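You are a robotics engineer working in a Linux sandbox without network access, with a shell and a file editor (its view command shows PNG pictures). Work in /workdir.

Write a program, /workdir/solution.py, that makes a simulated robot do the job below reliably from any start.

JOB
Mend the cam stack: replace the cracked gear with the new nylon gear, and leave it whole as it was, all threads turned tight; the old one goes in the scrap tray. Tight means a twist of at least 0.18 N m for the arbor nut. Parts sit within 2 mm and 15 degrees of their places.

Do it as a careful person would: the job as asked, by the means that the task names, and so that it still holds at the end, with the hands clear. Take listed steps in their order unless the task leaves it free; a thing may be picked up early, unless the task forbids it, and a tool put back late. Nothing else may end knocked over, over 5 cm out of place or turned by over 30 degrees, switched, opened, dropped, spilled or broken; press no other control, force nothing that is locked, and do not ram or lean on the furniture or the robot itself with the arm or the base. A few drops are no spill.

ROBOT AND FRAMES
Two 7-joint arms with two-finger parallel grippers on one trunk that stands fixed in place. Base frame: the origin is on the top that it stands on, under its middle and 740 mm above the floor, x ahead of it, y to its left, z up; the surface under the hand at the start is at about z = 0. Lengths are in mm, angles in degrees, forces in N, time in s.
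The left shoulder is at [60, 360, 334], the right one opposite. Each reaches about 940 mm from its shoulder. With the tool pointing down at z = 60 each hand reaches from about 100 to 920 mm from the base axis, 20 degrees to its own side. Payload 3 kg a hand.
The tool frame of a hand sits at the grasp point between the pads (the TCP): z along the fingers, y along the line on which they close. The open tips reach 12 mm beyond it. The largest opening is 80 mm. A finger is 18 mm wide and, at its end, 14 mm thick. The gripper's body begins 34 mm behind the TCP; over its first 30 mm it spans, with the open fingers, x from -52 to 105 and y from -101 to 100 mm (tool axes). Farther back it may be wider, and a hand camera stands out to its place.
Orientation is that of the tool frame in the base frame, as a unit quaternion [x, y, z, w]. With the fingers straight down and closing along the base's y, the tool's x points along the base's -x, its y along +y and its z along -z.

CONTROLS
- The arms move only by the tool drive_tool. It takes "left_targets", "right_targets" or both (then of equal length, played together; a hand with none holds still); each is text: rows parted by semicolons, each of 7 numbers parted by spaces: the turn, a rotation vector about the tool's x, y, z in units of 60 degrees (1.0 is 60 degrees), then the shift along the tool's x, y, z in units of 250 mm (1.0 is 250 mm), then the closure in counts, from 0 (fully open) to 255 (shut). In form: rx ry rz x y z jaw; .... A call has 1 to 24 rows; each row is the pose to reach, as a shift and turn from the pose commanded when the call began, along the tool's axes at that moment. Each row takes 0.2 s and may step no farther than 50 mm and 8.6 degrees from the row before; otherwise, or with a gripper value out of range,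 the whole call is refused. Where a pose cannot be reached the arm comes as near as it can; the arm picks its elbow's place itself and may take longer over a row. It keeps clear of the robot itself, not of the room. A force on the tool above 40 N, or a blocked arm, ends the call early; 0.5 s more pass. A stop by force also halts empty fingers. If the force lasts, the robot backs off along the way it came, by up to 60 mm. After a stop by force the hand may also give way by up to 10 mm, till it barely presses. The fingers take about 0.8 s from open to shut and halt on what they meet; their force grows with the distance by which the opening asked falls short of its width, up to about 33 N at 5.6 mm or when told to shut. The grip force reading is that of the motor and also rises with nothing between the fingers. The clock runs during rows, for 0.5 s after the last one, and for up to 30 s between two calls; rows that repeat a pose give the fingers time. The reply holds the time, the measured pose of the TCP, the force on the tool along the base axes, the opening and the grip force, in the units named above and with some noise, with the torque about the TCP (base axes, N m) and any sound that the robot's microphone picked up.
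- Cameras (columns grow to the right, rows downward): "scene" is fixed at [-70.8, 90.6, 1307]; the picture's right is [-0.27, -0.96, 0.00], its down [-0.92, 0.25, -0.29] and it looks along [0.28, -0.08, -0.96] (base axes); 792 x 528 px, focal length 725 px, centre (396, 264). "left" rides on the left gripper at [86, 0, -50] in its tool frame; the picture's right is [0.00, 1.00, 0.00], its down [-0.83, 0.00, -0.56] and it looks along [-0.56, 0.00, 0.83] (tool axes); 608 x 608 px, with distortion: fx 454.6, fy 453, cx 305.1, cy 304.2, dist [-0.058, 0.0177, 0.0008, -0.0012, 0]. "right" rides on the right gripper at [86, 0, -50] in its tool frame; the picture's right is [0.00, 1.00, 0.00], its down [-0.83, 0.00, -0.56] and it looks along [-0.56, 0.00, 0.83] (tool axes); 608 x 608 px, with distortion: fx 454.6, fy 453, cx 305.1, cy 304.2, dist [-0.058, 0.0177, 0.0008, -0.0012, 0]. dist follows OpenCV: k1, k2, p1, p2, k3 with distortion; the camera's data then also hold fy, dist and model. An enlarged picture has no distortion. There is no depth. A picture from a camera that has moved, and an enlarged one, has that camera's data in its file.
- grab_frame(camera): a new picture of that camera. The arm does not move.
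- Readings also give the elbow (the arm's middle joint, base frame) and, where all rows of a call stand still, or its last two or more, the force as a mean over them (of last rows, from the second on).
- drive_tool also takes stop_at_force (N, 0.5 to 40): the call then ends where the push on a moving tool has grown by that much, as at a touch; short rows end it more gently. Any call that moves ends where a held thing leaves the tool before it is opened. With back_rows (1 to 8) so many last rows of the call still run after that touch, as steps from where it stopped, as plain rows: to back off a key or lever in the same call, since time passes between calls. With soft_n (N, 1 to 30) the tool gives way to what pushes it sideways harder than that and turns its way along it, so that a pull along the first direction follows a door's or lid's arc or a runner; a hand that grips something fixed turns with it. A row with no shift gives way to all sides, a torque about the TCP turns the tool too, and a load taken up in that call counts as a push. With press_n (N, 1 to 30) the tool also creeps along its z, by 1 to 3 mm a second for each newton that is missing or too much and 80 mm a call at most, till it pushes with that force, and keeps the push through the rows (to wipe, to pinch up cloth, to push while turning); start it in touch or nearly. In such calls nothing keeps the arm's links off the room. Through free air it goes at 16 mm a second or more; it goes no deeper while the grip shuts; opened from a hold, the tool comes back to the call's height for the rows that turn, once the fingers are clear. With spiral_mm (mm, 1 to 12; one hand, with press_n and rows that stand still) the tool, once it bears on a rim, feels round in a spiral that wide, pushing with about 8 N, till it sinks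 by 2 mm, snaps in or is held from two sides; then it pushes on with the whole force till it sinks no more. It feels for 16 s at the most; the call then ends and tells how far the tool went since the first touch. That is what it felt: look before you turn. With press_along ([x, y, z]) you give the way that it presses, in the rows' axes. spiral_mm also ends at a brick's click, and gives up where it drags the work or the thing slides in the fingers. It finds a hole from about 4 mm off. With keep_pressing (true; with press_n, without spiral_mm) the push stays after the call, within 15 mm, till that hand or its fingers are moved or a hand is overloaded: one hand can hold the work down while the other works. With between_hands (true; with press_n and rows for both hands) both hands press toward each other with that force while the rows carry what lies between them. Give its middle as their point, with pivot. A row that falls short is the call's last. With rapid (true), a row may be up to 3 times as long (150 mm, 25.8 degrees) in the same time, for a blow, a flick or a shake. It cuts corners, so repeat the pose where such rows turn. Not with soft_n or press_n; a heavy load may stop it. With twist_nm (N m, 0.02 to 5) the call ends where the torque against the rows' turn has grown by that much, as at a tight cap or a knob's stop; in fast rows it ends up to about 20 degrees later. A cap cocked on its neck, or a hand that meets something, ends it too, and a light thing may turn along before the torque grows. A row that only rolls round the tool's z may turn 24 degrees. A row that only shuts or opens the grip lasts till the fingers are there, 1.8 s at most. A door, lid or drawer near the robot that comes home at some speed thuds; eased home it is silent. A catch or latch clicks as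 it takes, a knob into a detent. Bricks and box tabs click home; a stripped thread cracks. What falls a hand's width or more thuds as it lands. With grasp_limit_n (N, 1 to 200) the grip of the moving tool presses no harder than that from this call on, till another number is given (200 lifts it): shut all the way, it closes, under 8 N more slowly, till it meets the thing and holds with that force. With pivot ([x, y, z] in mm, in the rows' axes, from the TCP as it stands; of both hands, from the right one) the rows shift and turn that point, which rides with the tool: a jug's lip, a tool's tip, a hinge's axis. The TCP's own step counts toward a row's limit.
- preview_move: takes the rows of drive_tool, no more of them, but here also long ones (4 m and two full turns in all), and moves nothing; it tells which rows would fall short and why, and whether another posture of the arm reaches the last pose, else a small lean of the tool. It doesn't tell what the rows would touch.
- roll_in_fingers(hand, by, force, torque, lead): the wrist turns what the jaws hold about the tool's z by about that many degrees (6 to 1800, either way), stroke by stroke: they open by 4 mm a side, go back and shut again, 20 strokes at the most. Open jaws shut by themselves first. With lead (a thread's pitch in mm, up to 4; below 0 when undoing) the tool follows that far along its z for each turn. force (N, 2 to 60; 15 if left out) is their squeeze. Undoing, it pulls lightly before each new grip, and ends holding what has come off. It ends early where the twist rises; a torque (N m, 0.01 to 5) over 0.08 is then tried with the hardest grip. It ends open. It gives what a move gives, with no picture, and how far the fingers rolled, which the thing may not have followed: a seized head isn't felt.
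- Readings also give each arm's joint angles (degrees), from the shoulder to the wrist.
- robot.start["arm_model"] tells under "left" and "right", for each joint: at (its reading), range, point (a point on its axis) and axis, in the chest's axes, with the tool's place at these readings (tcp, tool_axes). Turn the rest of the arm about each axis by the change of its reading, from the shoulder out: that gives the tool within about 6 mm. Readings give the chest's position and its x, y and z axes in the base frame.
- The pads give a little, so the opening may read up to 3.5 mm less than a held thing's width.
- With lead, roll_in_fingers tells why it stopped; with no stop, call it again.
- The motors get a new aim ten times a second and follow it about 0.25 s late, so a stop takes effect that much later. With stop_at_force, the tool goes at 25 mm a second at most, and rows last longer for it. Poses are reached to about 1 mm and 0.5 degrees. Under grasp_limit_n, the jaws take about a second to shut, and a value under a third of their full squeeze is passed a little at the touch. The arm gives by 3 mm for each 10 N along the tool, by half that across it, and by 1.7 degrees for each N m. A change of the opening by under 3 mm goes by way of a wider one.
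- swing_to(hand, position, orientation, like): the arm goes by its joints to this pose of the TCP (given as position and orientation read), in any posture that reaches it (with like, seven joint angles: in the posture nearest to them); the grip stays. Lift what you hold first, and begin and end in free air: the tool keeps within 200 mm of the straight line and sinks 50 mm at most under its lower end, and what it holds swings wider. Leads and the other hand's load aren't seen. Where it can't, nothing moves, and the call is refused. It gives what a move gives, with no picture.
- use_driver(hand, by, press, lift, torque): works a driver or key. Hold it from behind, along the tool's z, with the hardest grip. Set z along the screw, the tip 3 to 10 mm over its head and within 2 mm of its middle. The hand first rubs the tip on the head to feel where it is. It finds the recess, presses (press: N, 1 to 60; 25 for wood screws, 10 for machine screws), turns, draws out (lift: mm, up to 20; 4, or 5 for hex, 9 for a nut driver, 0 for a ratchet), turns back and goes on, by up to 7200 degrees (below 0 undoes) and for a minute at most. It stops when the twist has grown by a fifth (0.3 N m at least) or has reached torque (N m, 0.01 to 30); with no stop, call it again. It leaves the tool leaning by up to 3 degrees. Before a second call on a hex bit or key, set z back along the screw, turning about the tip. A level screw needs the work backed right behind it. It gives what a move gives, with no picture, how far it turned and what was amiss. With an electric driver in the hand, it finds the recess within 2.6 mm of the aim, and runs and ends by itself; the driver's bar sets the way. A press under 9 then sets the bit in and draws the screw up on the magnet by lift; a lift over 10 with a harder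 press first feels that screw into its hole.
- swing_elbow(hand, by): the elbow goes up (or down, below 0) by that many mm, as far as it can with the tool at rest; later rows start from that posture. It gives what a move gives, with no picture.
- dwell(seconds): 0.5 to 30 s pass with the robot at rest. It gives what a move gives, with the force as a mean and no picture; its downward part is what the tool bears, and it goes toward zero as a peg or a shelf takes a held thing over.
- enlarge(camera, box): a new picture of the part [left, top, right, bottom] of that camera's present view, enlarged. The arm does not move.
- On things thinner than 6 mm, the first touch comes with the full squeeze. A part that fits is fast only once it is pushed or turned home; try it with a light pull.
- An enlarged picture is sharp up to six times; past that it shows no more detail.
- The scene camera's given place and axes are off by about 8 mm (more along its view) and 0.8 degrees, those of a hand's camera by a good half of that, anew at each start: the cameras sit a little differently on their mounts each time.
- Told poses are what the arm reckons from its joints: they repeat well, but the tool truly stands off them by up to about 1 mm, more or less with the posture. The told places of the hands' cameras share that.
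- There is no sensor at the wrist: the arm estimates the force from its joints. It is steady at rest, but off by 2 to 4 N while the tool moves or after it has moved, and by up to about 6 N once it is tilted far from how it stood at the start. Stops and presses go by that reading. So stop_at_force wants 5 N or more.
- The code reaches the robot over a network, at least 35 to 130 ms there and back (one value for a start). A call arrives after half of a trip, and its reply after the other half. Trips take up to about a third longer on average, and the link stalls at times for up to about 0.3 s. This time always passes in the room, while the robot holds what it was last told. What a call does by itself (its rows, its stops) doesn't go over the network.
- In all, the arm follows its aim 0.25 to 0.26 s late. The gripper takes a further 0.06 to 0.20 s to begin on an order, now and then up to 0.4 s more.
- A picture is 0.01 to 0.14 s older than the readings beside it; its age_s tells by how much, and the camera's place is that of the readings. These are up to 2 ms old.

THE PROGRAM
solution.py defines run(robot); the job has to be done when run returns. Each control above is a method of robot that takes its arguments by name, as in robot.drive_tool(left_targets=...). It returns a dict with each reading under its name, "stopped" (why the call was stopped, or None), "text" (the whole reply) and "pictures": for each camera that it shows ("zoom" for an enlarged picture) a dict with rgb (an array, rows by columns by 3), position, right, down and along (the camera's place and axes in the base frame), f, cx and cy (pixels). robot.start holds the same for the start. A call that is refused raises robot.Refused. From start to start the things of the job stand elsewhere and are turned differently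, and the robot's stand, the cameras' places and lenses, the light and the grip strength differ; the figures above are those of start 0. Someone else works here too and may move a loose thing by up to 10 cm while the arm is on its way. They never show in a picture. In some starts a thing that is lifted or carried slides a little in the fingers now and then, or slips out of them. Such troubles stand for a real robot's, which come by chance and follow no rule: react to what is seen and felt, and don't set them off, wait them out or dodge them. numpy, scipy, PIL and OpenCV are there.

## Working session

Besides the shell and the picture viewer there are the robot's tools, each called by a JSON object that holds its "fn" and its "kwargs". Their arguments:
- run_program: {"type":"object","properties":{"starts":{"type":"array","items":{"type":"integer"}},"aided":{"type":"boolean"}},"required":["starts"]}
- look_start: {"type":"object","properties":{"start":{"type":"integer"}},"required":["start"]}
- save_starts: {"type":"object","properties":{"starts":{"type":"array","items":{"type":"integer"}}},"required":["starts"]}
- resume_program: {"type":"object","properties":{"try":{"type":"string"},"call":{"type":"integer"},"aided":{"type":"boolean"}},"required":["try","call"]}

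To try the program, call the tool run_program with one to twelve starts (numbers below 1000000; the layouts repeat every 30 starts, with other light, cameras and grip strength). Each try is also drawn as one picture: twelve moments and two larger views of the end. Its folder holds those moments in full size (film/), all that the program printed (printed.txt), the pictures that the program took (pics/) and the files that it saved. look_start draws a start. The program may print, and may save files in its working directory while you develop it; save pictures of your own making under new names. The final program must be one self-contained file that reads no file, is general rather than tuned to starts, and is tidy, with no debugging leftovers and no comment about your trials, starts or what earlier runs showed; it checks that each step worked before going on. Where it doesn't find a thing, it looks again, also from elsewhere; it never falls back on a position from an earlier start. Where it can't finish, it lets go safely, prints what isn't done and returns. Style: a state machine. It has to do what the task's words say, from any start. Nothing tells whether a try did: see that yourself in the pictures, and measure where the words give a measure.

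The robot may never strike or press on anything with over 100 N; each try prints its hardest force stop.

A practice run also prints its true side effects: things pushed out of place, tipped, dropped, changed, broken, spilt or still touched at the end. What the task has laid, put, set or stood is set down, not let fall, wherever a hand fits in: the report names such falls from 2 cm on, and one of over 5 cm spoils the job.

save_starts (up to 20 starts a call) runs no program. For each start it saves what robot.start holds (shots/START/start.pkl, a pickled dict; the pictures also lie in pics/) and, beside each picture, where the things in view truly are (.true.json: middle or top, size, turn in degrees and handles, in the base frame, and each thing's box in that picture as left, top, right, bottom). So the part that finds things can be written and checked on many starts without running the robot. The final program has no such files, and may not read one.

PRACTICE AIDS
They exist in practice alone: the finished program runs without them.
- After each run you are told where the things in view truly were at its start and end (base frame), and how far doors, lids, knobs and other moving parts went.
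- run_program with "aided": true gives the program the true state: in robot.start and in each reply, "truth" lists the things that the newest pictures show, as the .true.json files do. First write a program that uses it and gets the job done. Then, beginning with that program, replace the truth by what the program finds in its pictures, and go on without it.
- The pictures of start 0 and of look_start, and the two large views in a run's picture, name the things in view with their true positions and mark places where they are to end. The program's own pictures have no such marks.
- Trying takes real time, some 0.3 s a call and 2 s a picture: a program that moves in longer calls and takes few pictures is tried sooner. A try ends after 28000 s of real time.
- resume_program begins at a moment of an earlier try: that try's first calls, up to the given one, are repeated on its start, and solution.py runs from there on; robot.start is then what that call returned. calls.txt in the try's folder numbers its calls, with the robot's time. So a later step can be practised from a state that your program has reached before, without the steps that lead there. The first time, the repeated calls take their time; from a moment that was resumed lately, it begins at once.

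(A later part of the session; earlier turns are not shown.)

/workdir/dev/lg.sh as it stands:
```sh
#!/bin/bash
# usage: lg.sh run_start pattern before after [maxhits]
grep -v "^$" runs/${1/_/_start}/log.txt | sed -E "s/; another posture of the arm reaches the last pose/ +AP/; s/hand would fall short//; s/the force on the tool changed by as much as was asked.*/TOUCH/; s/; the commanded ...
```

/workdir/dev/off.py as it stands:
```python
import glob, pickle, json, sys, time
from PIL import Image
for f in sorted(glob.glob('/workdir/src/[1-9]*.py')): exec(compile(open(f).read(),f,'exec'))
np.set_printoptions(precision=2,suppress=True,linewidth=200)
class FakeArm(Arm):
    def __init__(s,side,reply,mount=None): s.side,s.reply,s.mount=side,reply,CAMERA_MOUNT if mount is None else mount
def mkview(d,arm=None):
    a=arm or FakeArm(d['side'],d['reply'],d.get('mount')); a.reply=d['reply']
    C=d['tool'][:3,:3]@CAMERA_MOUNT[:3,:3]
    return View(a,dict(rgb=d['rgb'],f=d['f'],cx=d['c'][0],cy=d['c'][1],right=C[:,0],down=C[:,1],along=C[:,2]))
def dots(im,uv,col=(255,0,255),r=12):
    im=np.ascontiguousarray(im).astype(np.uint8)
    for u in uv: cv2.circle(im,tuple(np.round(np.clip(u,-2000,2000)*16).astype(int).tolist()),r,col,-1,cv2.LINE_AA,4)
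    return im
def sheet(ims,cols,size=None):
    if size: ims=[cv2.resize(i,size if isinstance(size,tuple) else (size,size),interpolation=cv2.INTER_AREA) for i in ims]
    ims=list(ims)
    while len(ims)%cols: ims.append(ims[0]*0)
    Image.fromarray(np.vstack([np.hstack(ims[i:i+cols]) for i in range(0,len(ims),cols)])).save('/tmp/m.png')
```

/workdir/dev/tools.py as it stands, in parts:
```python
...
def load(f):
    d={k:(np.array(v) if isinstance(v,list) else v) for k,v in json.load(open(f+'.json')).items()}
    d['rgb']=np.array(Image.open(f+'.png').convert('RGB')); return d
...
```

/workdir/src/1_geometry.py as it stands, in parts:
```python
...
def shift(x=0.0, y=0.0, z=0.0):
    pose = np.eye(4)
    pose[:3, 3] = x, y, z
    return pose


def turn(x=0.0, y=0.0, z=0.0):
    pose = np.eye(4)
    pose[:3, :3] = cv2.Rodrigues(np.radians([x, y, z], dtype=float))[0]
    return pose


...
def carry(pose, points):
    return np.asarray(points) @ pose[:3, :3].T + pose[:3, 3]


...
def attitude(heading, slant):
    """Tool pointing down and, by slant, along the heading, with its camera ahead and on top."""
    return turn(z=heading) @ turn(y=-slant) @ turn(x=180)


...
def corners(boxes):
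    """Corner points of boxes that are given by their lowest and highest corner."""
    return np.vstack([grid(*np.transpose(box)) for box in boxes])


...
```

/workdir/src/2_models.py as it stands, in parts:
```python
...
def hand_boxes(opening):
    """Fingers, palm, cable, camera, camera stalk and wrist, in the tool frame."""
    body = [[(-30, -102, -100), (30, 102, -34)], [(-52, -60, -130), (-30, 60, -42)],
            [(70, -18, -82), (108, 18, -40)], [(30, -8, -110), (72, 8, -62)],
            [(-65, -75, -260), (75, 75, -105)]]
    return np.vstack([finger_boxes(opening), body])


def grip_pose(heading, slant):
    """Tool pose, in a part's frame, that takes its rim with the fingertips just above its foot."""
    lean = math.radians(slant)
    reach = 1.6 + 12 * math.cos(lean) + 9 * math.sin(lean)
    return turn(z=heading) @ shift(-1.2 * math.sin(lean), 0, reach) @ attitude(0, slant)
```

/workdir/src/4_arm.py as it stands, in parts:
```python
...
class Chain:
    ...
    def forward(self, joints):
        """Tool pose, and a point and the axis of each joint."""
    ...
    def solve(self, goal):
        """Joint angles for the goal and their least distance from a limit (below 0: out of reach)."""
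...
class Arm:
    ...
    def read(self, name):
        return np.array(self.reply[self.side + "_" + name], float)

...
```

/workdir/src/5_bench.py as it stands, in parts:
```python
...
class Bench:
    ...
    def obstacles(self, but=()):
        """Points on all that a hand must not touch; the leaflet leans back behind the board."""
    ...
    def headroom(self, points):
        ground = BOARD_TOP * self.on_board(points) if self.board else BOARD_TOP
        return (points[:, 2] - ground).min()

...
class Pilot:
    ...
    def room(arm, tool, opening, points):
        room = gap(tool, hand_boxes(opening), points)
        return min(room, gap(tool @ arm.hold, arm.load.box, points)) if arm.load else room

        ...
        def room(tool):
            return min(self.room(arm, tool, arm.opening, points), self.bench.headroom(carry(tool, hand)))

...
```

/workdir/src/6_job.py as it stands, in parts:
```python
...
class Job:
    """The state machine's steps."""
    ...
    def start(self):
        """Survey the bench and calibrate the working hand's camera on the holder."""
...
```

View /tmp/m.png

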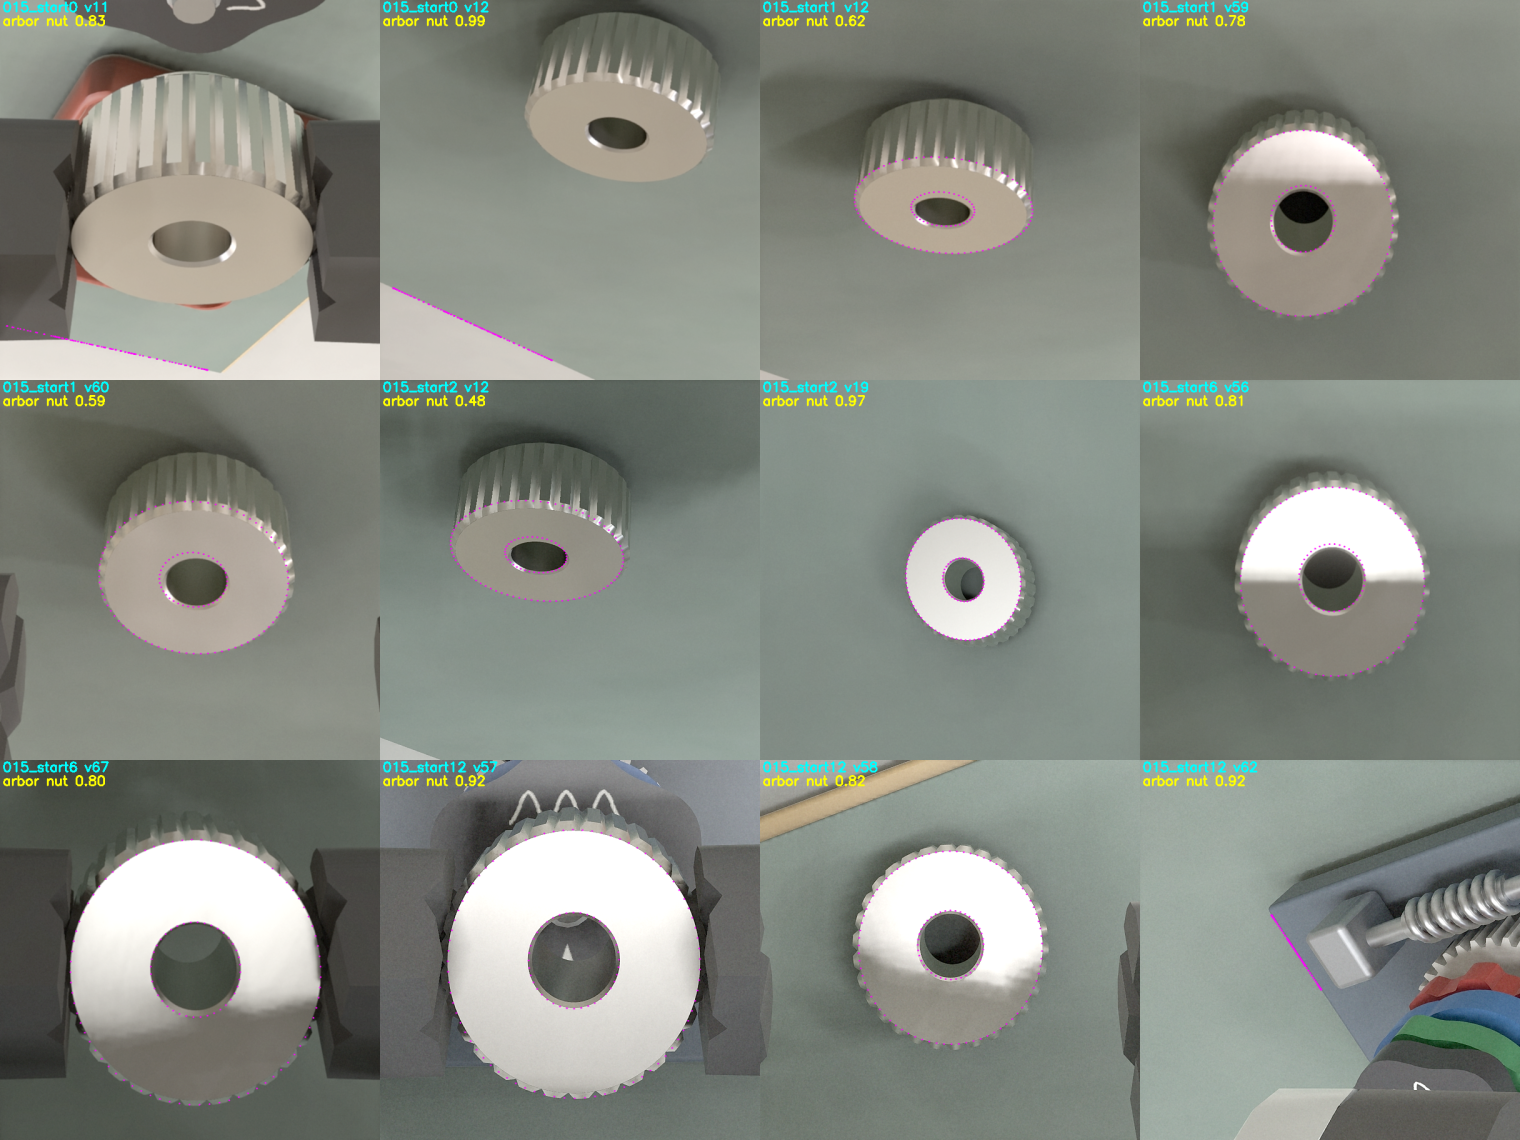

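```bash
cd /workdir && dev/lg.sh 015_7 'slipped' 9 18 2 | cut -c1-170; dev/lg.sh 015_7 'blocked' 5 4 1
```

```text
 drive r t482.3  [326.9 302.2 42.2] h34.9 s40.0 F [0.1 1.3 -1.2] w 62.2 q [50 50 21 97 -99 31 -67]  
 drive r t483.8 S8 [327.6 302.4 30.9] h34.9 s40.0 F [0.0 1.0 -1.5] w 62.2 q [50 51 20 96 -100 31 -66]  
 drive r t484.8 S8 [327.5 302.2 28.0] h34.9 s40.0 F [0.1 1.0 -1.4] w 62.2 q [51 52 20 95 -101 31 -66]  
 drive r t486.6  [327.6 302.2 28.1] h34.9 s40.0 F [-0.2 0.9 -0.9] w 45.9 q [51 52 20 95 -101 31 -66]  
 drive r t488.2  [327.5 302.1 62.2] h34.9 s40.0 F [-0.7 1.0 -1.0] w 45.9 q [50 47 21 98 -97 31 -69]  
 v44 fit_part red cam 0.94 (327.8 302.3 45.1 y35.0 t0.1) 0.1s
 grip True [-0.41 -0.03 17.07] h-0.1 s40.0 roll -0.3
== mount red cam t 488.2
 drive r t491.5  [325.2 251.0 152.7] h27.6 s40.3 F [-0.8 0.5 -2.1] w 0.0 q [46 30 24 113 -87 33 -69] stopped in row 11 (right hand): the held thing left the tool ['heard:
!! mount Setback the red cam slipped out of the fingers
== recover None t 491.5
 drive r t492.9  [325.3 251.5 152.4] h27.7 s40.3 F [0.0 0.6 -1.4] w 8.1 q [46 30 24 113 -87 33 -69]  
 drive r t494.3 S15 [324.9 251.8 172.7] h27.7 s40.2 F [-1.1 -0.2 -2.8] w 8.1 q [45 28 25 113 -84 34 -72]  
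== search None t 494.3
 drive r t497.8  [318.4 70.6 156.4] h-0.3 s40.0 F [-1.1 1.3 0.1] w 79.9 q [42 9 24 140 -76 41 -50]  
 v45 fit_level arbor holder 0.83 (319.2 69.6 10.3 y-0.2 t0.0) 0.0s
 v45 on_arbor red cam 0.21 rise -0.31 (2.1 0.1 39.7 y-0.9 t0.0)
 drive r t501.3  [369.6 -169.5 341.1] h-20.0 s14.0 F [0.5 1.4 -0.3] w 79.9 q [41 -38 -4 155 -17 57 -114]  
 v47 fit_part red cam 0.18 (395.1 -112.3 15.5 y169.2 t46.3) 0.7s
 v48 fit_part red cam 0.25 (348.6 -146.3 34.5 y28.0 t44.1) 0.7s
 v49 fit_part red cam 0.39 (342.7 -41.3 14.0 y5.5 t126.8) 0.7s
 drive r t507.0  [339.9 20.1 340.1] h19.9 s19.9 F [-0.9 0.3 -1.0] w 79.9 q [56 -21 1 144 -18 42 -132]  
 v51 fit_part red cam 0.33 (293.0 -115.6 9.1 y-102.7 t125.6) 0.7s
 v52 fit_part red cam 0.21 (363.5 -66.9 24.3 y102.4 t11.2) 0.6s
 v53 fit_part red cam 0.32 (339.9 -149.5 21.0 y-9.1 t50.0) 0.6s
 drive r t512.5  [339.6 200.2 340.3] h54.9 s20.1 F [0.2 0.8 -0.1] w 79.9 q [63 4 1 118 -5 38 -167]  
 v55 fit_part red cam 0.98 (327.1 302.9 10.3 y43.9 t0.5) 0.1s
== fetch None t 512.5
 drive r t516.7  [326.0 302.3 82.2] h44.1 s39.9 F [1.3 1.1 -0.6] w 61.8 q [98 50 -36 108 -32 -7 -110]  
 v56 fit_part red cam 0.98 (326.7 303.3 10.8 y43.9 t0.1) 0.1s
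 drive r t518.0  [326.3 302.5 41.8] h44.1 s40.0 F [-0.5 1.0 0.4] w 61.8 q [98 56 -36 105 -31 -9 -108]  
 drive r t519.5 S8 [326.0 302.6 30.2] h44.1 s39.9 F [0.3 1.2 0.0] w 61.8 q [98 58 -37 104 -30 -10 -107]  
 drive r t520.5 S8 [326.4 302.6 27.1] h44.1 s39.9 F [0.5 0.7 -0.8] w 61.8 q [98 58 -37 104 -30 -10 -107]  
 drive r t522.0  [326.1 303.0 27.2] h43.4 s40.0 F [0.8 1.0 -1.2] w 45.9 q [98 58 -37 104 -30 -10 -106]  
 drive r t524.2  [326.0 302.9 62.5] h43.4 s40.0 F [1.6 0.4 -1.6] w 0.0 q [98 53 -36 106 -32 -8 -108] stopped in row 5 (right hand): the held thing left the tool 
!! fetch Setback the red cam slipped out of the fingers
== recover None t 524.2
 drive r t525.4  [326.0 302.8 62.4] h43.4 s40.0 F [1.5 0.3 -1.7] w 8.1 q [98 53 -36 106 -32 -8 -108]  
 drive r t529.7 S15 [325.5 302.4 151.6] h43.6 s40.0 F [1.1 -0.5 -1.1] w 8.1 q [96 39 -33 110 -36 0 -112]  
== search None t 529.7
 drive r t533.3  [318.6 69.4 156.9] h-0.1 s40.2 F [-0.7 0.3 -1.5] w 79.9 q [143 32 -76 146 -30 14 -79]  
 v57 fit_level arbor holder 0.86 (319.1 69.4 10.3 y-0.2 t0.0) 0.0s
 v57 on_arbor red cam 0.20 rise 1.27 (2.1 0.2 41.3 y-6.6 t0.0)
 drive r t538.0  [370.5 -170.1 340.0] h-19.9 s13.9 F [0.2 -0.2 -0.6] w 79.9 q [152 69 -126 152 46 73 -165]  
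 v59 fit_part red cam 0.27 (354.8 -149.8 53.2 y23.3 t46.3) 0.7s
 v60 fit_part red cam 0.16 (392.6 -109.8 3.8 y121.6 t42.6) 0.7s
 v61 fit_part red cam 0.36 (302.0 -75.5 -3.8 y6.8 t47.9) 0.7s
 drive r t543.8  [340.2 20.1 339.5] h19.9 s19.9 F [-0.5 -0.1 -0.7] w 79.9 q [158 65 -113 140 59 64 -186]  
 v63 fit_part red cam 0.35 (292.7 -116.6 8.2 y-103.6 t124.8) 0.7s
 v64 fit_part red cam 0.19 (349.7 -40.1 57.5 y-123.6 t47.3) 0.6s
 v65 fit_part red cam 0.29 (336.1 -152.0 0.0 y-8.7 t45.4) 0.7s
 drive r t549.5  [339.9 199.9 340.1] h55.0 s19.9 F [1.7 0.1 -1.3] w 79.9 q [141 51 -94 114 62 60 -208]  
 v67 fit_part red cam 0.98 (327.0 302.8 10.0 y48.4 t0.3) 0.1s
== fetch None t 549.5
 drive r t549.5  [339.9 199.9 340.1] h55.0 s19.9 F [1.7 0.1 -1.3] w 79.9 q [141 51 -94 114 62 60 -208]  
 v67 fit_part red cam 0.98 (327.0 302.8 10.0 y48.4 t0.3) 0.1s
== fetch None t 549.5
 drive r t553.5  [326.5 301.7 81.1] h48.3 s39.9 F [-0.5 -0.3 -0.8] w 62.2 q [97 50 -22 105 50 -9 -193]  
 v68 fit_part red cam 0.98 (326.9 303.4 10.6 y48.4 t0.3) 0.1s
 drive r t554.6  [326.4 301.5 80.7] h48.3 s39.9 F [0.5 2.0 -0.8] w 62.2 q [96 50 -22 105 50 -9 -193] stopped in row 1 (right hand): the arm was blocked (arm near the robot's body) ['stops so far: 1']
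!! fetch Setback the right arm stopped on its way: stopped in row 1 (right hand): the arm was blocked (arm near the robot's body)
== recover None t 554.6
 drive r t555.9  [326.6 301.6 81.0] h48.3 s39.9 F [0.5 1.5 -0.4] w 69.9 q [96 50 -22 105 50 -9 -193]  ['stops so far: 1']
 drive r t559.6 S15 [325.9 301.9 152.7] h48.3 s39.9 F [-0.1 0.4 -0.3] w 69.9 q [104 43 -33 110 41 -2 -184]  ['stops so far: 1']
```

```bash
cd /workdir && dev/lg.sh 015_11 'in the way' 14 32 1 | cut -c1-150; for s in 0 1 4 6 7 8 9 10 11 12; do echo S$s $(grep "  grip" runs/015_start$s/log.txt | sed -E 's/grip True//; s/ +/ /g; s/(\.[0-9])[0-9]/\1/g; s/roll /r/' | awk '{printf "%s |", $0}'); done | cut -c1-620 | grep -E "S(7|11|12|8|9) "
```

```text
 drive r t355.3  [318.7 69.7 154.1] h0.0 s40.2 F [0.5 0.0 2.0] w 62.0 q [39 10 26 140 -78 41 -49]  
 drive r t356.8  [318.1 69.7 82.5] h0.0 s40.2 F [-0.7 1.5 2.8] w 62.0 q [41 22 24 136 -90 43 -38]  
 drive r t358.2 S8 [318.5 69.6 70.4] h0.0 s40.2 F [-2.6 0.6 4.0] w 62.0 q [42 24 24 136 -91 44 -36]  
 drive r t359.1 S8 [318.2 70.0 68.1] h0.0 s40.2 F [-2.1 1.3 3.3] w 62.0 q [42 24 24 135 -92 44 -36]  
 drive r t360.5  [318.3 70.0 68.2] h-0.0 s39.9 F [-1.1 1.7 2.9] w 45.9 q [42 24 24 135 -91 44 -37]  
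 drive r t363.4 S9 [318.4 69.9 127.0] h-0.0 s39.9 F [-1.7 0.0 1.9] w 45.9 q [40 14 26 139 -82 42 -46]  
 drive r t364.4  [318.3 69.3 143.6] h-0.0 s39.9 F [-1.9 0.5 3.1] w 45.9 q [39 12 26 139 -79 42 -48]  
 v27 fit_part red cam 0.93 (318.8 69.3 125.9 y0.0 t0.2) 0.1s
 grip True [-0.47  0.11 17.65] h-0.1 s39.9 roll 0.5
== park red cam t 364.4
 drive r t368.9  [372.8 218.9 83.6] h-49.9 s39.9 F [0.0 -0.2 2.0] w 45.9 q [55 53 22 78 -50 83 -37]  
 drive r t370.4  [372.9 218.8 49.6] h-49.9 s39.9 F [-0.5 0.4 1.5] w 45.9 q [56 57 21 77 -51 81 -36]  
 drive r t371.8 S7 [372.9 218.7 43.2] h-49.9 s39.9 F [0.5 1.1 2.8] w 45.9 q [56 58 20 77 -51 81 -35] stopped in row 4 (right hand): TOUCH
 drive r t372.9 S7 [372.9 218.9 43.2] h-49.9 s39.9 F [0.5 1.0 2.4] w 45.9 q [56 58 20 76 -51 81 -36] stopped in row 3 (right hand): TOUCH
!! park Setback something is in the way of the red cam
== recover red cam t 372.9
 drive r t377.6 S15 [373.0 218.5 147.1] h-50.4 s40.0 F [0.6 -0.1 2.2] w 45.9 q [55 47 22 79 -48 87 -39]  
 drive r t378.4 S15 [373.0 218.1 152.2] h-50.4 s39.9 F [1.8 0.6 1.7] w 45.9 q [55 47 22 80 -48 87 -40]  
== park red cam t 378.4
 drive r t381.9  [388.6 322.5 83.7] h-20.3 s40.0 F [-0.6 -0.5 1.8] w 45.9 q [61 62 20 64 -62 73 -60]  
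 drive r t383.5  [387.4 323.3 49.8] h-20.3 s40.0 F [-1.1 -1.4 1.8] w 45.9 q [62 66 19 61 -62 72 -59]  
 drive r t385.2 S7 [387.4 322.9 32.1] h-20.3 s40.1 F [-2.7 -0.9 2.9] w 45.9 q [62 68 18 59 -63 71 -59]  
 drive r t386.8 S7 [387.9 323.0 28.3] h-20.3 s40.0 F [-3.3 -0.6 4.2] w 45.9 q [62 69 18 59 -63 71 -59]  
 drive r t387.9  [387.6 323.0 27.8] h-20.3 s40.0 F [-3.0 -0.3 3.2] w 53.8 q [62 69 18 59 -63 71 -58]  
 drive r t389.5  [387.7 323.2 83.2] h-20.2 s40.0 F [-0.8 0.5 3.2] w 53.8 q [61 62 19 64 -61 73 -60]  
 v28 fit_part red cam 0.98 (388.7 322.9 10.7 y-20.2 t0.2) 0.1s
== lift_off None t 389.5
 drive r t393.3  [317.7 69.2 157.7] h-0.0 s40.1 F [-0.2 1.1 2.0] w 79.9 q [41 9 24 140 -76 41 -50]  
 v29 fit_level arbor holder 0.85 (318.9 69.7 10.9 y-0.1 t0.0) 0.0s
 v29 on_arbor cracked gear 0.77 rise -0.08 (0.2 0.3 21.9 y0.1 t0.1)
 drive r t395.3  [318.1 69.8 153.2] h-0.0 s40.1 F [-1.3 -0.3 3.0] w 66.7 q [41 10 24 140 -77 41 -50]  
 drive r t396.9  [318.3 69.3 71.4] h-0.0 s40.1 F [-0.9 0.2 3.0] w 66.7 q [43 23 22 136 -90 43 -37]  
 drive r t398.6 S8 [317.8 70.0 52.7] h-0.0 s40.1 F [0.1 0.0 3.6] w 66.7 q [44 26 21 134 -93 44 -34]  
 drive r t399.6 S8 [317.8 69.9 49.9] h-0.0 s40.1 F [0.7 -0.1 3.4] w 66.7 q [44 27 21 134 -93 44 -34]  
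 drive r t401.2  [317.8 69.8 49.6] h-0.0 s40.1 F [0.5 0.4 3.3] w 51.2 q [44 27 21 134 -93 44 -34]  
 drive r t404.9 S9 [317.9 70.0 126.8] h0.1 s40.0 F [0.1 -0.7 0.4] w 51.2 q [42 14 24 139 -82 41 -45]  
 drive r t405.9  [318.0 70.0 143.4] h0.1 s40.0 F [-0.6 1.2 0.7] w 51.2 q [41 11 24 139 -79 41 -48]  
 v30 fit_part cracked gear 0.83 (319.2 70.0 126.6 y-0.0 t0.4) 0.1s
 grip True [-1.18  0.07 16.81] h0.0 s40.0 roll 0.4
== scrap cracked gear t 405.9
 drive r t409.1  [352.0 -107.0 121.5] h0.3 s39.9 F [-1.9 1.0 2.4] w 51.2 q [29 -1 14 159 -108 27 -34]  
 v31 fit_level scrap tray 0.82 (349.8 -107.2 10.5 y-161.3 t0.0) 0.0s
 v32 fit_part cracked gear 0.82 (353.2 -107.0 104.7 y0.2 t0.2) 0.1s
 grip True [-1.19  0.07 16.8 ] h0.0 s40.0 roll 0.4
 drive r t411.0  [348.5 -106.8 53.2] h0.2 s39.9 F [0.2 1.1 0.3] w 51.2 q [30 14 15 155 -120 35 -20]  
 drive r t412.8 S7 [348.5 -107.5 35.5] h0.2 s39.9 F [-0.7 1.3 2.0] w 51.2 q [30 17 15 154 -123 37 -17]  
 drive r t414.3 S7 [348.7 -107.3 31.7] h0.1 s40.0 F [-1.3 -0.5 5.8] w 51.2 q [30 18 15 153 -123 38 -16]  
S7 [ 5.3 -7.7 8.4 ] h-0.0 s28.7 r8.6 | [-0.9 -0.0 16.2] h-0.5 s40.0 r-0.0 | [-1.0 -0.0 15.9] h-0.1 s40.0 r-0.4 | [-0.7 -0.0 15.5] h-0.2 s39.9 r-0.2 | [-0.7 -0. 15.6] h-0.2 s39.9 r0.3 | [-0.9 -0.0 16.0] h-0.1 s39.9 r-0.2 | [-1.0 -0.0 16.0] h-0.1 s39.9 r-0.2 | [-1.1 -0.0 16.9] h-0.1 s39.8 r0.2 | [-1.1 -0.0 16.9] h-0.0 s39.7 r0.3 | [-0.4 -0.0 17.0] h-0.1 s40.0 r-0.3 | [-0.4 0.0 16.3] h-0.2 s40.1 r0.4 | [-0.4 0.0 16.3] h-0.2 s39.9 r0.4 | [-1.0 0.0 16.9 ] h-0.0 s40.3 r0.4 | [-1.0 0.0 16.8] h-0.1 s40.2 r0.4 | [-0.2 0.0 16.2 ] h-0.4 s40.2 r0.8 | [-0.3 0.0 16.0] h-0.4 s39.9 r0.9 | [ 1.5 0.8 22.1] h1.0 s40.8 r2.8 | [-0.5 
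S8 [-0.1 0.0 14.9] h-0.0 s0.4 r0.4 | [-0.5 -0.0 16.4] h-0.3 s39.8 r-0.5 | [-0.4 -0.0 16.7] h0.0 s39.7 r-0.1 | [-0.0 0.0 16.4] h-0.2 s39.9 r0.3 | [-0.4 -0.0 16.4] h0.2 s39.8 r-0.4 | [-0.6 -0.0 16.4] h0.0 s39.9 r-0.2 | [-0.6 -0.0 16.4] h0.0 s39.9 r-0.3 | [ 0.1 0.1 13.8] h-137.6 s0.1 r-0.1 |
S9 [ 0.6 0.0 15.2] h-0.0 s0.4 r-0.4 | [-0.9 0.0 16.3] h-0.2 s40.2 r-0.2 | [-0.6 0.0 16.4] h-0.2 s40.3 r0.1 | [-1.7 0.0 15.6] h-0.3 s40.2 r0.0 | [-0.8 0.0 16.4] h-0.3 s40.2 r-0.3 | [-0.6 0.0 15.9 ] h-0.3 s39.8 r-0.3 | [-0.6 0.0 15.8] h-0.3 s39.8 r-0.3 | [-0.2 -0.3 16.2] h81.0 s45.0 r1.0 | [-0.7 0.0 16.4] h0.1 s40.2 r-0.1 |
S11 [ 0.1 -8.5 7.9] h-0.0 s27.8 r4.9 | [-0.6 0.0 16.7] h-0.0 s39.9 r0.3 | [-0.3 0.0 17.3] h-0.3 s40.1 r0.3 | [-0.9 0.0 17.0] h0.0 s40.0 r0.1 | [-0.4 0.1 17.6] h-0.1 s39.9 r0.5 | [-1.1 0.0 16.8] h0.0 s40.0 r0.4 | [-1.1 0.0 16.8 ] h0.0 s40.0 r0.4 | [-1.1 0.0 16.4] h-0.0 s40.2 r0.0 | [-1.1 0.0 16.4] h-0.0 s40.1 r0.0 | [ 0.2 0.3 13.4] h20.1 s1.1 r1.1 | [-0.4 0.0 16.8] h-0.3 s39.9 r0.1 | [-0.3 0.0 16.8] h-0.3 s39.9 r0.1 | [-0.4 -0.1 16.1] h-0.3 s40.0 r-1.4 | [-2.6 0.0 20.0] h-1.0 s38.1 r0.1 | [-0.6 0.2 16.3] h0.1 s40.3 r1.1 | [-0.6 0.1 16.3] h0.0 s40.2 r1.1 | [-0.4 0.1 15.7] h-0.2 s40.0 r1.0 | [-0.4 0.1 15.7] h-0.2 s4
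S12 [ 0.6 -0.0 12.8] h0.0 s0.5 r-0.2 | [-1.0 -0.0 16.3] h0.0 s40.0 r-0.5 | [-0.7 -0.0 16.6 ] h-0.1 s40.4 r-0.0 | [-1.5 -0.0 16.3 ] h-0.3 s40.0 r-0.6 | [-1.1 -0.0 16.3] h-0.0 s40.3 r-0.3 | [-1.1 -0.0 18.0] h-0.0 s39.8 r0.0 | [-1.1 0.1 18.6] h-7.7 s39.8 r-0.2 | [-1.3 -0.0 16.7] h0.2 s40.3 r-0.3 | [-1.3 -0.0 16.7] h0.2 s40.2 r-0.3 | [-1.1 -0.0 16.3] h-0.1 s40.2 r-0.2 | [-1.1 -0.0 16.3] h-0.1 s40.2 r-0.2 | [-0.8 0.0 16.2] h0.0 s40.1 r0.7 | [-0.8 0.0 16.2] h0.1 s40.1 r0.7 | [-0.7 -0.0 15.7] h-0.2 s40.1 r0.2 | [-0.7 -0. 15.7] h-0.2 s40.1 r0.2 | [-1.3 0.0 16.0] h-0.1 s40.3 r0.4 | [-1.3 0. 16.0] h-0.2 s40.2 r0.2 | [-1.4 
```

```bash
cd /workdir && grep "grip\|fit_part arbor" runs/015_start3/log.txt; dev/lg.sh 015_2 '== fetch' 0 33 1 | cut -c1-170 | grep -v "S[78] "; echo; dev/lg.sh 015_8 '== fetch' 0 22 1 | cut -c1-190| grep -v "S[78] "; echo; dev/lg.sh 015_9 '== fetch' 0 45 1 | cut -c1-190| grep -v "S[78] "
```

```text
  v11 fit_part arbor nut 0.94 (264.5 12.7 134.2 y117.3 t28.7) 0.3s
  grip True [ 6.95 -7.36  2.72] h-0.0 s28.7 roll -11.6
== fetch None t 395.1
 drive r t401.0  [380.4 -394.8 514.2] h-110.0 s0.2 F [-0.4 0.1 -1.4] w 59.1 q [5 -42 -7 129 -5 92 -71]  
 drive l t406.0  [197.9 -228.2 80.3] h-0.2 s0.1 F [-2.3 0.9 0.7] w 67.0 q [65 32 11 115 -11 34 -96]  
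 drive l t407.0  [198.4 -228.3 80.1] h-0.1 s0.0 F [-2.5 0.9 1.3] w 67.0 q [65 32 11 115 -11 34 -96]  
 v38 fit_part nylon gear 0.82 (201.6 -228.0 11.2 y135.3 t0.3) 0.1s
 drive l t408.3  [201.7 -228.1 47.1] h-0.1 s0.0 F [-0.9 0.8 -0.1] w 67.0 q [66 36 11 114 -12 31 -96]  
 drive l t412.8  [201.6 -228.0 25.1] h-0.1 s0.0 F [-1.7 0.9 1.5] w 51.1 q [66 39 10 113 -13 29 -95]  
 drive l t414.4  [201.5 -228.3 60.0] h-0.1 s0.0 F [-1.8 0.2 -1.1] w 51.1 q [65 35 12 114 -12 32 -96]  
 v39 fit_part nylon gear 0.51 (201.8 -228.4 46.2 y135.4 t0.3) 0.5s
 grip False [ 0.08  0.06 13.87] h-135.5 s0.0 roll 0.0
== park nylon gear t 414.4
 drive l t421.1  [244.9 -15.5 89.6] h151.5 s0.2 F [-1.7 -2.1 -0.5] w 51.1 q [82 9 -17 152 8 19 29]  
 drive l t424.2  [268.8 100.2 79.7] h-125.7 s0.3 F [-1.1 -0.5 -0.3] w 51.1 q [81 2 -29 167 3 11 104]  
 drive l t425.8  [267.8 100.3 45.7] h-125.7 s0.3 F [-1.2 0.1 -0.6] w 51.1 q [76 11 -16 164 32 6 83]  
 drive l t430.5  [268.4 100.3 23.9] h-125.7 s0.2 F [-0.5 -0.2 1.3] w 59.1 q [66 17 -4 162 40 2 76]  
 drive l t432.0  [268.6 100.0 78.8] h-125.7 s0.2 F [-0.6 0.5 -0.2] w 59.1 q [90 2 -37 167 6 11 102]  
 v40 fit_part nylon gear 0.85 (268.5 99.9 11.2 y9.8 t0.3) 0.1s
== fetch None t 432.0
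 drive l t435.2  [303.7 195.9 214.4] h-166.6 s0.3 F [-0.9 -0.6 0.2] w 59.1 q [70 -46 -43 170 -38 53 75] stopped in row 9 (left hand): the arm was blocked (forearm on some
!! fetch Setback the left arm stopped on its way: stopped in row 9 (left hand): the arm was blocked (forearm on something outside)
== recover None t 435.2
 drive l t436.3  [303.8 195.8 214.4] h-166.6 s0.3 F [-0.8 -0.6 0.3] w 67.1 q [70 -46 -43 170 -38 53 75]  ['the left forearm leant on something up to 14 N' 'hardest press 
 drive l t438.2 S15 [302.6 196.0 217.9] h-166.8 s0.8 F [-1.3 0.1 0.1] w 67.1 q [67 -45 -39 170 -35 53 73] stopped in row 3 (left hand): the arm was blocked (forearm on so
== fetch None t 438.2
 drive l t440.6  [305.7 202.0 226.3] h-169.7 s0.9 F [-0.5 0.1 -0.3] w 67.1 q [64 -46 -37 170 -33 54 67] stopped in row 4 (left hand): the arm was blocked (forearm on some
!! fetch Setback the left arm stopped on its way: stopped in row 4 (left hand): the arm was blocked (forearm on something outside)
== recover None t 440.6
 drive l t441.8  [305.7 202.0 226.3] h-169.7 s0.9 F [-0.4 0.0 -0.3] w 75.1 q [64 -46 -37 170 -33 54 67]  ['hardest press of base trunk or arm so far: 199 N' 'stops so far
 drive l t443.1 S15 [306.1 201.8 246.2] h-169.7 s0.9 F [-1.6 -0.4 -0.5] w 75.1 q [64 -48 -35 168 -31 59 67]  ['the left forearm leant on something up to 6 N' 'hardest pre
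== fetch None t 443.1

== fetch None t 425.1
 drive r t428.4  [152.0 -39.9 79.0] h-0.1 s0.1 F [1.2 1.7 -1.2] w 67.0 q [-4 8 69 166 -32 13 -83]  
 v30 fit_part nylon gear 0.81 (149.1 -39.2 11.4 y137.7 t0.1) 0.1s
 drive r t430.0  [149.0 -39.0 47.2] h0.0 s0.1 F [0.1 0.6 -0.5] w 67.0 q [21 16 39 161 -57 12 -64]  
 drive r t434.6  [148.7 -39.1 25.3] h-0.1 s0.1 F [1.8 0.5 0.0] w 51.0 q [28 21 30 158 -70 11 -54]  
 drive r t436.2  [148.7 -39.0 60.5] h-0.1 s0.1 F [-0.7 0.6 -3.2] w 51.0 q [16 12 47 163 -48 12 -71]  
 v31 fit_part nylon gear 0.66 (148.9 -39.0 46.6 y137.6 t0.1) 0.4s
 grip True [ 0.17  0.14 13.85] h-137.6 s0.1 roll -0.1
== park nylon gear t 436.2
 preview right : row 16 18 (row 16: the arm would meet the robot's body; short by 3.0 mm and 1.0 degrees; no clear posture reaches the last pose from here; it does with the tool turned by [-
 drive r t442.0  [148.9 -39.1 400.7] h-0.1 s0.2 F [0.7 1.5 -1.9] w 51.0 q [-59 52 145 144 -27 83 -79]  
 REFUSED swing_to it found no way there; nothing moved
== recover nylon gear t 442.0
 drive r t443.8 S15 [149.1 -39.4 420.5] h0.0 s0.2 F [1.4 0.9 -2.3] w 51.0 q [-59 52 147 142 -26 86 -79]  
== park nylon gear t 443.8
 preview right : row 17 18 (row 17: the arm would meet the robot's body; short by 27.0 mm and 0.0 degrees; no clear posture reaches the last pose from here; it does with the tool turned by [
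 drive r t446.6  [149.2 -39.2 421.2] h-0.1 s0.2 F [0.8 1.5 -2.6] w 51.0 q [-59 52 147 142 -26 86 -79]  
 REFUSED swing_to it found no way there; nothing moved
== recover nylon gear t 446.6
 drive r t448.4 S15 [149.3 -39.4 441.0] h-0.1 s0.3 F [0.8 1.7 -1.6] w 51.0 q [-58 52 148 139 -25 88 -79]  
== park nylon gear t 448.4

== fetch None t 433.2
 drive r t437.6  [380.0 -396.0 514.1] h-110.1 s0.0 F [0.5 -0.7 0.4] w 59.0 q [20 -44 -17 129 -12 94 -63]  
 preview left : row 16 17 18 (row 16: the arm would meet the robot's body; short by 17.0 mm and 1.0 degrees; no clear posture reaches the last pose from here; it does with the tool turned by
 ...+1 previews
 drive l t439.0  [380.1 395.9 513.9] h110.2 s0.1 F [2.2 1.3 -0.8] w 67.0 q [28 -46 -21 129 -15 95 -58]  
 swing l t440.8  [380.4 396.1 514.4] h110.0 s0.1 F [0.1 1.5 0.3] w 67.0 q [-6 -41 0 129 0 92 -76]  
 preview left : row 16 17 18 (row 16: the arm would meet the robot's body; short by 18.0 mm and 1.0 degrees; no clear posture reaches the last pose from here; it does with the tool turned by
 ...+5 previews
 drive l t448.4  [166.1 -183.5 120.7] h-118.2 s32.7 F [-0.2 1.7 -0.1] w 58.0 q [-39 -39 115 132 100 49 66]  
 drive l t450.4  [144.6 -241.6 82.0] h-105.1 s45.1 F [0.2 2.2 0.6] w 58.0 q [-56 -39 138 123 127 37 55]  
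 v31 fit_part nylon gear 0.88 (146.9 -243.8 11.7 y173.9 t0.3) 0.1s
 drive l t451.8  [147.2 -243.2 50.4] h-104.9 s45.1 F [0.7 0.8 0.7] w 58.0 q [-62 -41 144 120 130 36 50]  
 drive l t456.3  [147.4 -243.4 27.7] h-105.1 s45.1 F [0.3 0.8 0.2] w 50.4 q [-65 -44 147 119 132 37 48]  
 drive l t457.8  [147.6 -243.2 63.1] h-105.1 s45.1 F [0.0 2.2 -0.7] w 50.4 q [-60 -40 142 121 129 36 52]  
 v32 fit_part nylon gear 0.87 (147.5 -243.6 46.8 y174.1 t0.8) 0.1s
 grip True [-0.25 -0.36 16.28] h81.0 s45.0 roll 1.0
== park nylon gear t 457.8
 drive l t463.6  [215.7 15.0 93.4] h121.0 s3.0 F [1.8 1.4 -1.4] w 50.4 q [-46 -10 117 157 23 23 -10]  
 drive l t466.6  [247.5 130.6 82.6] h61.1 s44.8 F [1.3 0.2 -0.8] w 50.4 q [-40 -23 114 157 -18 46 -33]  
 drive l t468.1  [247.3 130.6 48.0] h61.1 s44.8 F [1.4 2.0 -0.9] w 50.4 q [-49 -30 125 156 -12 40 -35]  
 drive l t473.3  [247.7 130.0 27.5] h61.1 s44.8 F [1.8 1.5 0.4] w 59.4 q [-53 -34 130 155 -9 37 -36]  
 drive l t474.9  [247.9 130.8 81.0] h61.0 s45.0 F [1.3 1.2 -2.0] w 59.4 q [-40 -24 114 157 -16 45 -34]  
 v33 fit_part nylon gear 0.87 (247.8 130.4 11.5 y-19.9 t0.5) 0.1s
== fetch None t 474.9
 drive l t479.5  [378.8 395.9 514.3] h110.0 s0.1 F [0.7 0.9 -1.2] w 59.4 q [-6 -42 0 130 0 92 -76]  
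 drive r t484.6  [246.9 130.3 82.7] h-19.8 s40.0 F [1.8 -0.3 0.0] w 67.0 q [68 27 11 124 -59 55 -36]  
 drive r t485.4  [247.0 130.4 82.8] h-19.8 s40.0 F [2.0 -0.3 0.3] w 67.0 q [68 27 11 124 -59 55 -36]  
 v34 fit_part nylon gear 0.91 (247.0 129.6 10.6 y-20.0 t0.2) 0.1s
 drive r t486.6  [245.8 129.9 48.7] h-19.9 s40.3 F [0.9 -1.1 0.5] w 67.0 q [68 32 10 122 -61 54 -32]  
 drive r t491.3  [246.8 130.3 27.2] h-19.9 s40.3 F [0.6 -2.5 1.2] w 51.0 q [69 35 10 120 -63 53 -31]  
 drive r t492.9  [247.0 130.0 62.3] h-20.0 s40.3 F [0.5 -0.2 0.2] w 51.0 q [68 30 11 122 -60 55 -34]  
 v35 fit_part nylon gear 0.89 (247.7 129.6 45.9 y-20.1 t0.1) 0.1s
 grip True [-0.73  0.09 16.42] h0.1 s40.2 roll -0.1
== mount nylon gear t 492.9
 preview right : row 1 2 (row 1: the arm would meet the other arm; short by 46.0 mm and 0.0 degrees +AP)
 drive r t494.5  [246.5 130.4 106.2] h-19.9 s40.2 F [0.4 -1.0 -0.4] w 51.0 q [67 24 13 124 -57 57 -38]  ['right hand out of reach approached as far as the arm can: row 3 (row 3: the arm woul
!! mount Setback the right arm cannot rise
== recover nylon gear t 494.5
 drive r t495.2 S15 [246.5 130.4 105.9] h-19.9 s40.3 F [1.0 -0.9 -0.4] w 51.0 q [67 24 13 124 -57 57 -38]  ['right hand out of reach approached as far as the arm can: row 1 (row 1: the arm w
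== mount nylon gear t 495.2
```

```bash
cd /workdir && ls shots | head -20 | tr '\n' ' '; cat > dev/fake.py <<'E'
exec(open('/workdir/dev/off.py').read())
class R:
    class Refused(Exception): pass
    def __init__(s,n=9): s.start=pickle.load(open(f'/workdir/shots/{n}/start.pkl','rb'))
def mkjob(hx=270,hy=-30,n=9):
    j=Job(R(n)); b=j.bench; b.board=(shift(hx+25,hy,11),np.array([150,320.])); b.holder.pose=shift(hx,hy,11); b.tray.pose=shift(hx+75,hy-175,11); return j
E
python3 - <<'E'
exec(open('dev/fake.py').read())
j=mkjob(); b=j.bench; b.stack=[]; b.tray.pose=shift(299,-208,11)@turn(z=-35); a=j.arms[0]; P=b.obstacles()
print(a.chain.low,a.chain.high)
for pos in [(146,-244),(202,-228),(170,-320),(149,-39)]:
  print(pos)
  for s in (0,20,35,45,55,65):
    out=[]
    for h in range(-180,180,15):
        r=[]
        for z in (0,55):
            T=shift(*pos,11+z)@grip_pose(h,s); q,m=a.chain.solve(T)
            w=a.chain.forward(q)[1][5]
            r.append((j.pilot.room(a,T,58,P),b.headroom(carry(T,corners(hand_boxes(58)))),m,min(norm((w-o.shoulder)[:2]) for o in j.arms)))
        r=np.min(r,axis=0)
        if r[2]>0: out.append('%d:[r%d h%d m%d c%d]'%(h,*r))
    print(' ',s,' '.join(out[:9]))
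T=shift(247,130,106)@attitude(-20,40); q,m=a.chain.solve(T); print(q,a.chain.forward(q)[1][5:], a.chain.forward(np.array([67,24,13,124,-57,57,-38.]))[1][5:])
E
```

```text
0 1 10 11 12 13 14 2 3 4 5 6 7 8 9 [-164.  -99. -164.   30. -164.  -33. -209.] [164.  99. 164. 174. 164. 179. 119.]
(146, -244)
  0 
  20 
  35 
  45 -165:[r7 h1 m1 c214] -150:[r4 h1 m2 c223] -135:[r-2 h1 m3 c228] -120:[r0 h1 m3 c228] -105:[r2 h1 m2 c224] -90:[r1 h1 m1 c216]
  55 -180:[r-5 h-2 m5 c233] -165:[r-4 h-2 m7 c248] -150:[r-6 h-2 m9 c258] -135:[r-10 h-2 m10 c263] -120:[r-1 h-2 m10 c263] -105:[r-4 h-2 m9 c259] -90:[r-11 h-2 m7 c249] -75:[r-6 h-2 m5 c235] -60:[r-10 h-2 m2 c217]
  65 -180:[r-12 h-14 m11 c262] -165:[r-13 h-14 m13 c278] -150:[r-12 h-14 m15 c289] -135:[r-16 h-14 m16 c294] -120:[r-16 h-14 m16 c295] -105:[r-14 h-14 m15 c290] -90:[r-18 h-14 m14 c280] -75:[r-42 h-14 m11 c265] -60:[r-36 h-14 m8 c245]
(202, -228)
  0 
  20 
  35 -180:[r2 h1 m2 c223] -165:[r2 h1 m4 c233] -150:[r2 h1 m4 c238] -135:[r2 h1 m5 c240] -120:[r0 h1 m4 c238] -105:[r-3 h1 m3 c231] -90:[r-5 h1 m1 c220] 165:[r2 h1 m0 c210]
  45 -180:[r-5 h1 m8 c257] -165:[r-6 h1 m10 c269] -150:[r-6 h1 m11 c276] -135:[r-5 h1 m12 c278] -120:[r-5 h1 m11 c275] -105:[r-6 h1 m10 c266] -90:[r-5 h1 m7 c253] -75:[r-2 h1 m4 c236] -60:[r-5 h1 m1 c216]
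  55 -180:[r-10 h-2 m14 c289] -165:[r-10 h-2 m17 c303] -150:[r-10 h-2 m18 c311] -135:[r-10 h-2 m18 c313] -120:[r-18 h-2 m18 c309] -105:[r-15 h-2 m16 c300] -90:[r-13 h-2 m14 c285] -75:[r-7 h-2 m10 c265] -60:[r-5 h-2 m6 c242]
  65 -180:[r-13 h-14 m21 c319] -165:[r-13 h-14 m23 c334] -150:[r-13 h-14 m25 c342] -135:[r-13 h-14 m25 c345] -120:[r-43 h-14 m24 c341] -105:[r-46 h-14 m23 c330] -90:[r-13 h-14 m20 c314] -75:[r-20 h-14 m16 c292] -60:[r-35 h-14 m12 c267]
(170, -320)
  0 
  20 
  35 
  45 
  55 -180:[r2 h-2 m5 c233] -165:[r0 h-2 m5 c236] -150:[r3 h-2 m5 c236] -135:[r3 h-2 m4 c230] -120:[r3 h-2 m3 c221] -105:[r1 h-2 m0 c208] 150:[r3 h-2 m1 c213] 165:[r-2 h-2 m3 c225]
  65 -180:[r-12 h-14 m11 c264] -165:[r-12 h-14 m12 c268] -150:[r-12 h-14 m12 c267] -135:[r-12 h-14 m11 c261] -120:[r-12 h-14 m9 c252] -105:[r-13 h-14 m7 c237] -90:[r-4 h-14 m4 c220] -75:[r-20 h-14 m0 c200] 120:[r-16 h-14 m2 c207]
(149, -39)
  0 -180:[r-6 h1 m6 c244] -165:[r-3 h1 m6 c244] -150:[r-9 h1 m6 c244] -135:[r-17 h1 m6 c244] -120:[r-24 h1 m6 c244] -105:[r-24 h1 m6 c244] -90:[r-24 h1 m6 c244] -75:[r-20 h1 m6 c244] -60:[r-7 h1 m6 c244]
  20 -180:[r-8 h1 m13 c287] -165:[r-8 h1 m15 c297] -150:[r0 h1 m17 c307] -135:[r-6 h1 m18 c314] -120:[r-20 h1 m19 c319] -105:[r-23 h1 m19 c321] -90:[r-20 h1 m19 c319] -75:[r-20 h1 m18 c314] -60:[r-23 h1 m16 c306]
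  35 -180:[r-16 h1 m19 c319] -165:[r-19 h1 m22 c338] -150:[r-21 h1 m25 c355] -135:[r-4 h1 m28 c369] -120:[r-13 h1 m30 c377] -105:[r-19 h1 m30 c367] -90:[r-22 h1 m29 c360] -75:[r-20 h1 m28 c361] -60:[r-21 h1 m25 c354]
  45 -180:[r-32 h1 m23 c342] -165:[r-34 h1 m28 c366] -150:[r-26 h1 m32 c387] -135:[r-5 h1 m35 c380] -120:[r-11 h1 m37 c355] -105:[r-26 h1 m38 c335] -90:[r-23 h1 m37 c324] -75:[r-23 h1 m35 c324] -60:[r-28 h1 m31 c334]
  55 -180:[r-44 h-2 m28 c364] -165:[r-43 h-2 m33 c393] -150:[r-27 h-2 m38 c404] -135:[r-10 h-2 m42 c368] -120:[r-9 h-2 m44 c335] -105:[r-22 h-2 m45 c307] -90:[r-26 h-2 m44 c290] -75:[r-26 h-2 m42 c289] -60:[r-32 h-2 m38 c301]
  65 -180:[r-43 h-14 m33 c386] -165:[r-43 h-14 m39 c418] -150:[r-25 h-14 m45 c404] -135:[r-14 h-14 m49 c361] -120:[r-10 h-14 m51 c319] -105:[r-19 h-14 m53 c283] -90:[r-22 h-14 m51 c261] -75:[r-23 h-14 m49 c258] -60:[r-31 h-14 m44 c273]
[ 78.95  23.43   0.   124.93 -52.52  53.15 -40.36] [[150.73 104.4  307.68]
 [186.6  152.03 182.6 ]] [[149.93 109.18 312.  ]
 [183.09 155.56 185.71]]
```

```bash
cd /workdir && grep -m3 -A1 "other arm" runs/015_start9/log.txt | cut -c1-520; grep -m2 "preview" runs/015_start8/log.txt
```

```text
   preview right hand would fall short: row 1, 2 (row 1: the arm would meet the other arm; short by 46.0 mm and 0.0 degrees; another posture of the arm reaches the last pose)
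    drive r t494.5  [246.5, 130.4, 106.2] h-19.9 s40.2 F [0.4, -1.0, -0.4] Tz 0.03 w 51.0 q [67, 24, 13, 124, -57, 57, -38]  ['right hand out of reach, approached as far as the arm can: row 3 (row 3: the arm would meet the other arm; short by 11.0 mm and 0.0 degrees)']
!! mount Setback the right arm cannot rise
--
    drive r t495.2 {'stop': 15} [246.5, 130.4, 105.9] h-19.9 s40.3 F [1.0, -0.9, -0.4] Tz 0.03 w 51.0 q [67, 24, 13, 124, -57, 57, -38]  ['right hand out of reach, approached as far as the arm can: row 1 (row 1: the arm would meet the other arm; short by 4.0 mm and 0.0 degrees)']
== mount nylon gear t 495.2
   preview right hand would fall short: row 17, 18 (row 17: the arm would meet the robot's body; short by 54.0 mm and 0.0 degrees; no clear posture reaches the last pose from here; it does with the tool turned by [12.0, 20.0, 19.0] degrees about the base axes)
   preview right hand would fall short: row 16, 17, 18 (row 16: the arm would meet the robot's body; short by 38.0 mm and 11.0 degrees; no clear posture reaches the last pose from here; it does with the tool turned by [12.0, 20.0, 19.0] degrees about the base axes)
```

```bash
cd /workdir && ls runs/015_start9/film | tail -4; python3 -c "
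from PIL import Image
im=Image.open('runs/015_start9/film.png'); print(im.size); w,h=im.size; im.crop((0,int(h*0.56),w,h)).save('/tmp/m.png')"
```

```text
08_389s.png
09_433s.png
10_485s.png
11_514s.png
(1280, 1000)
```

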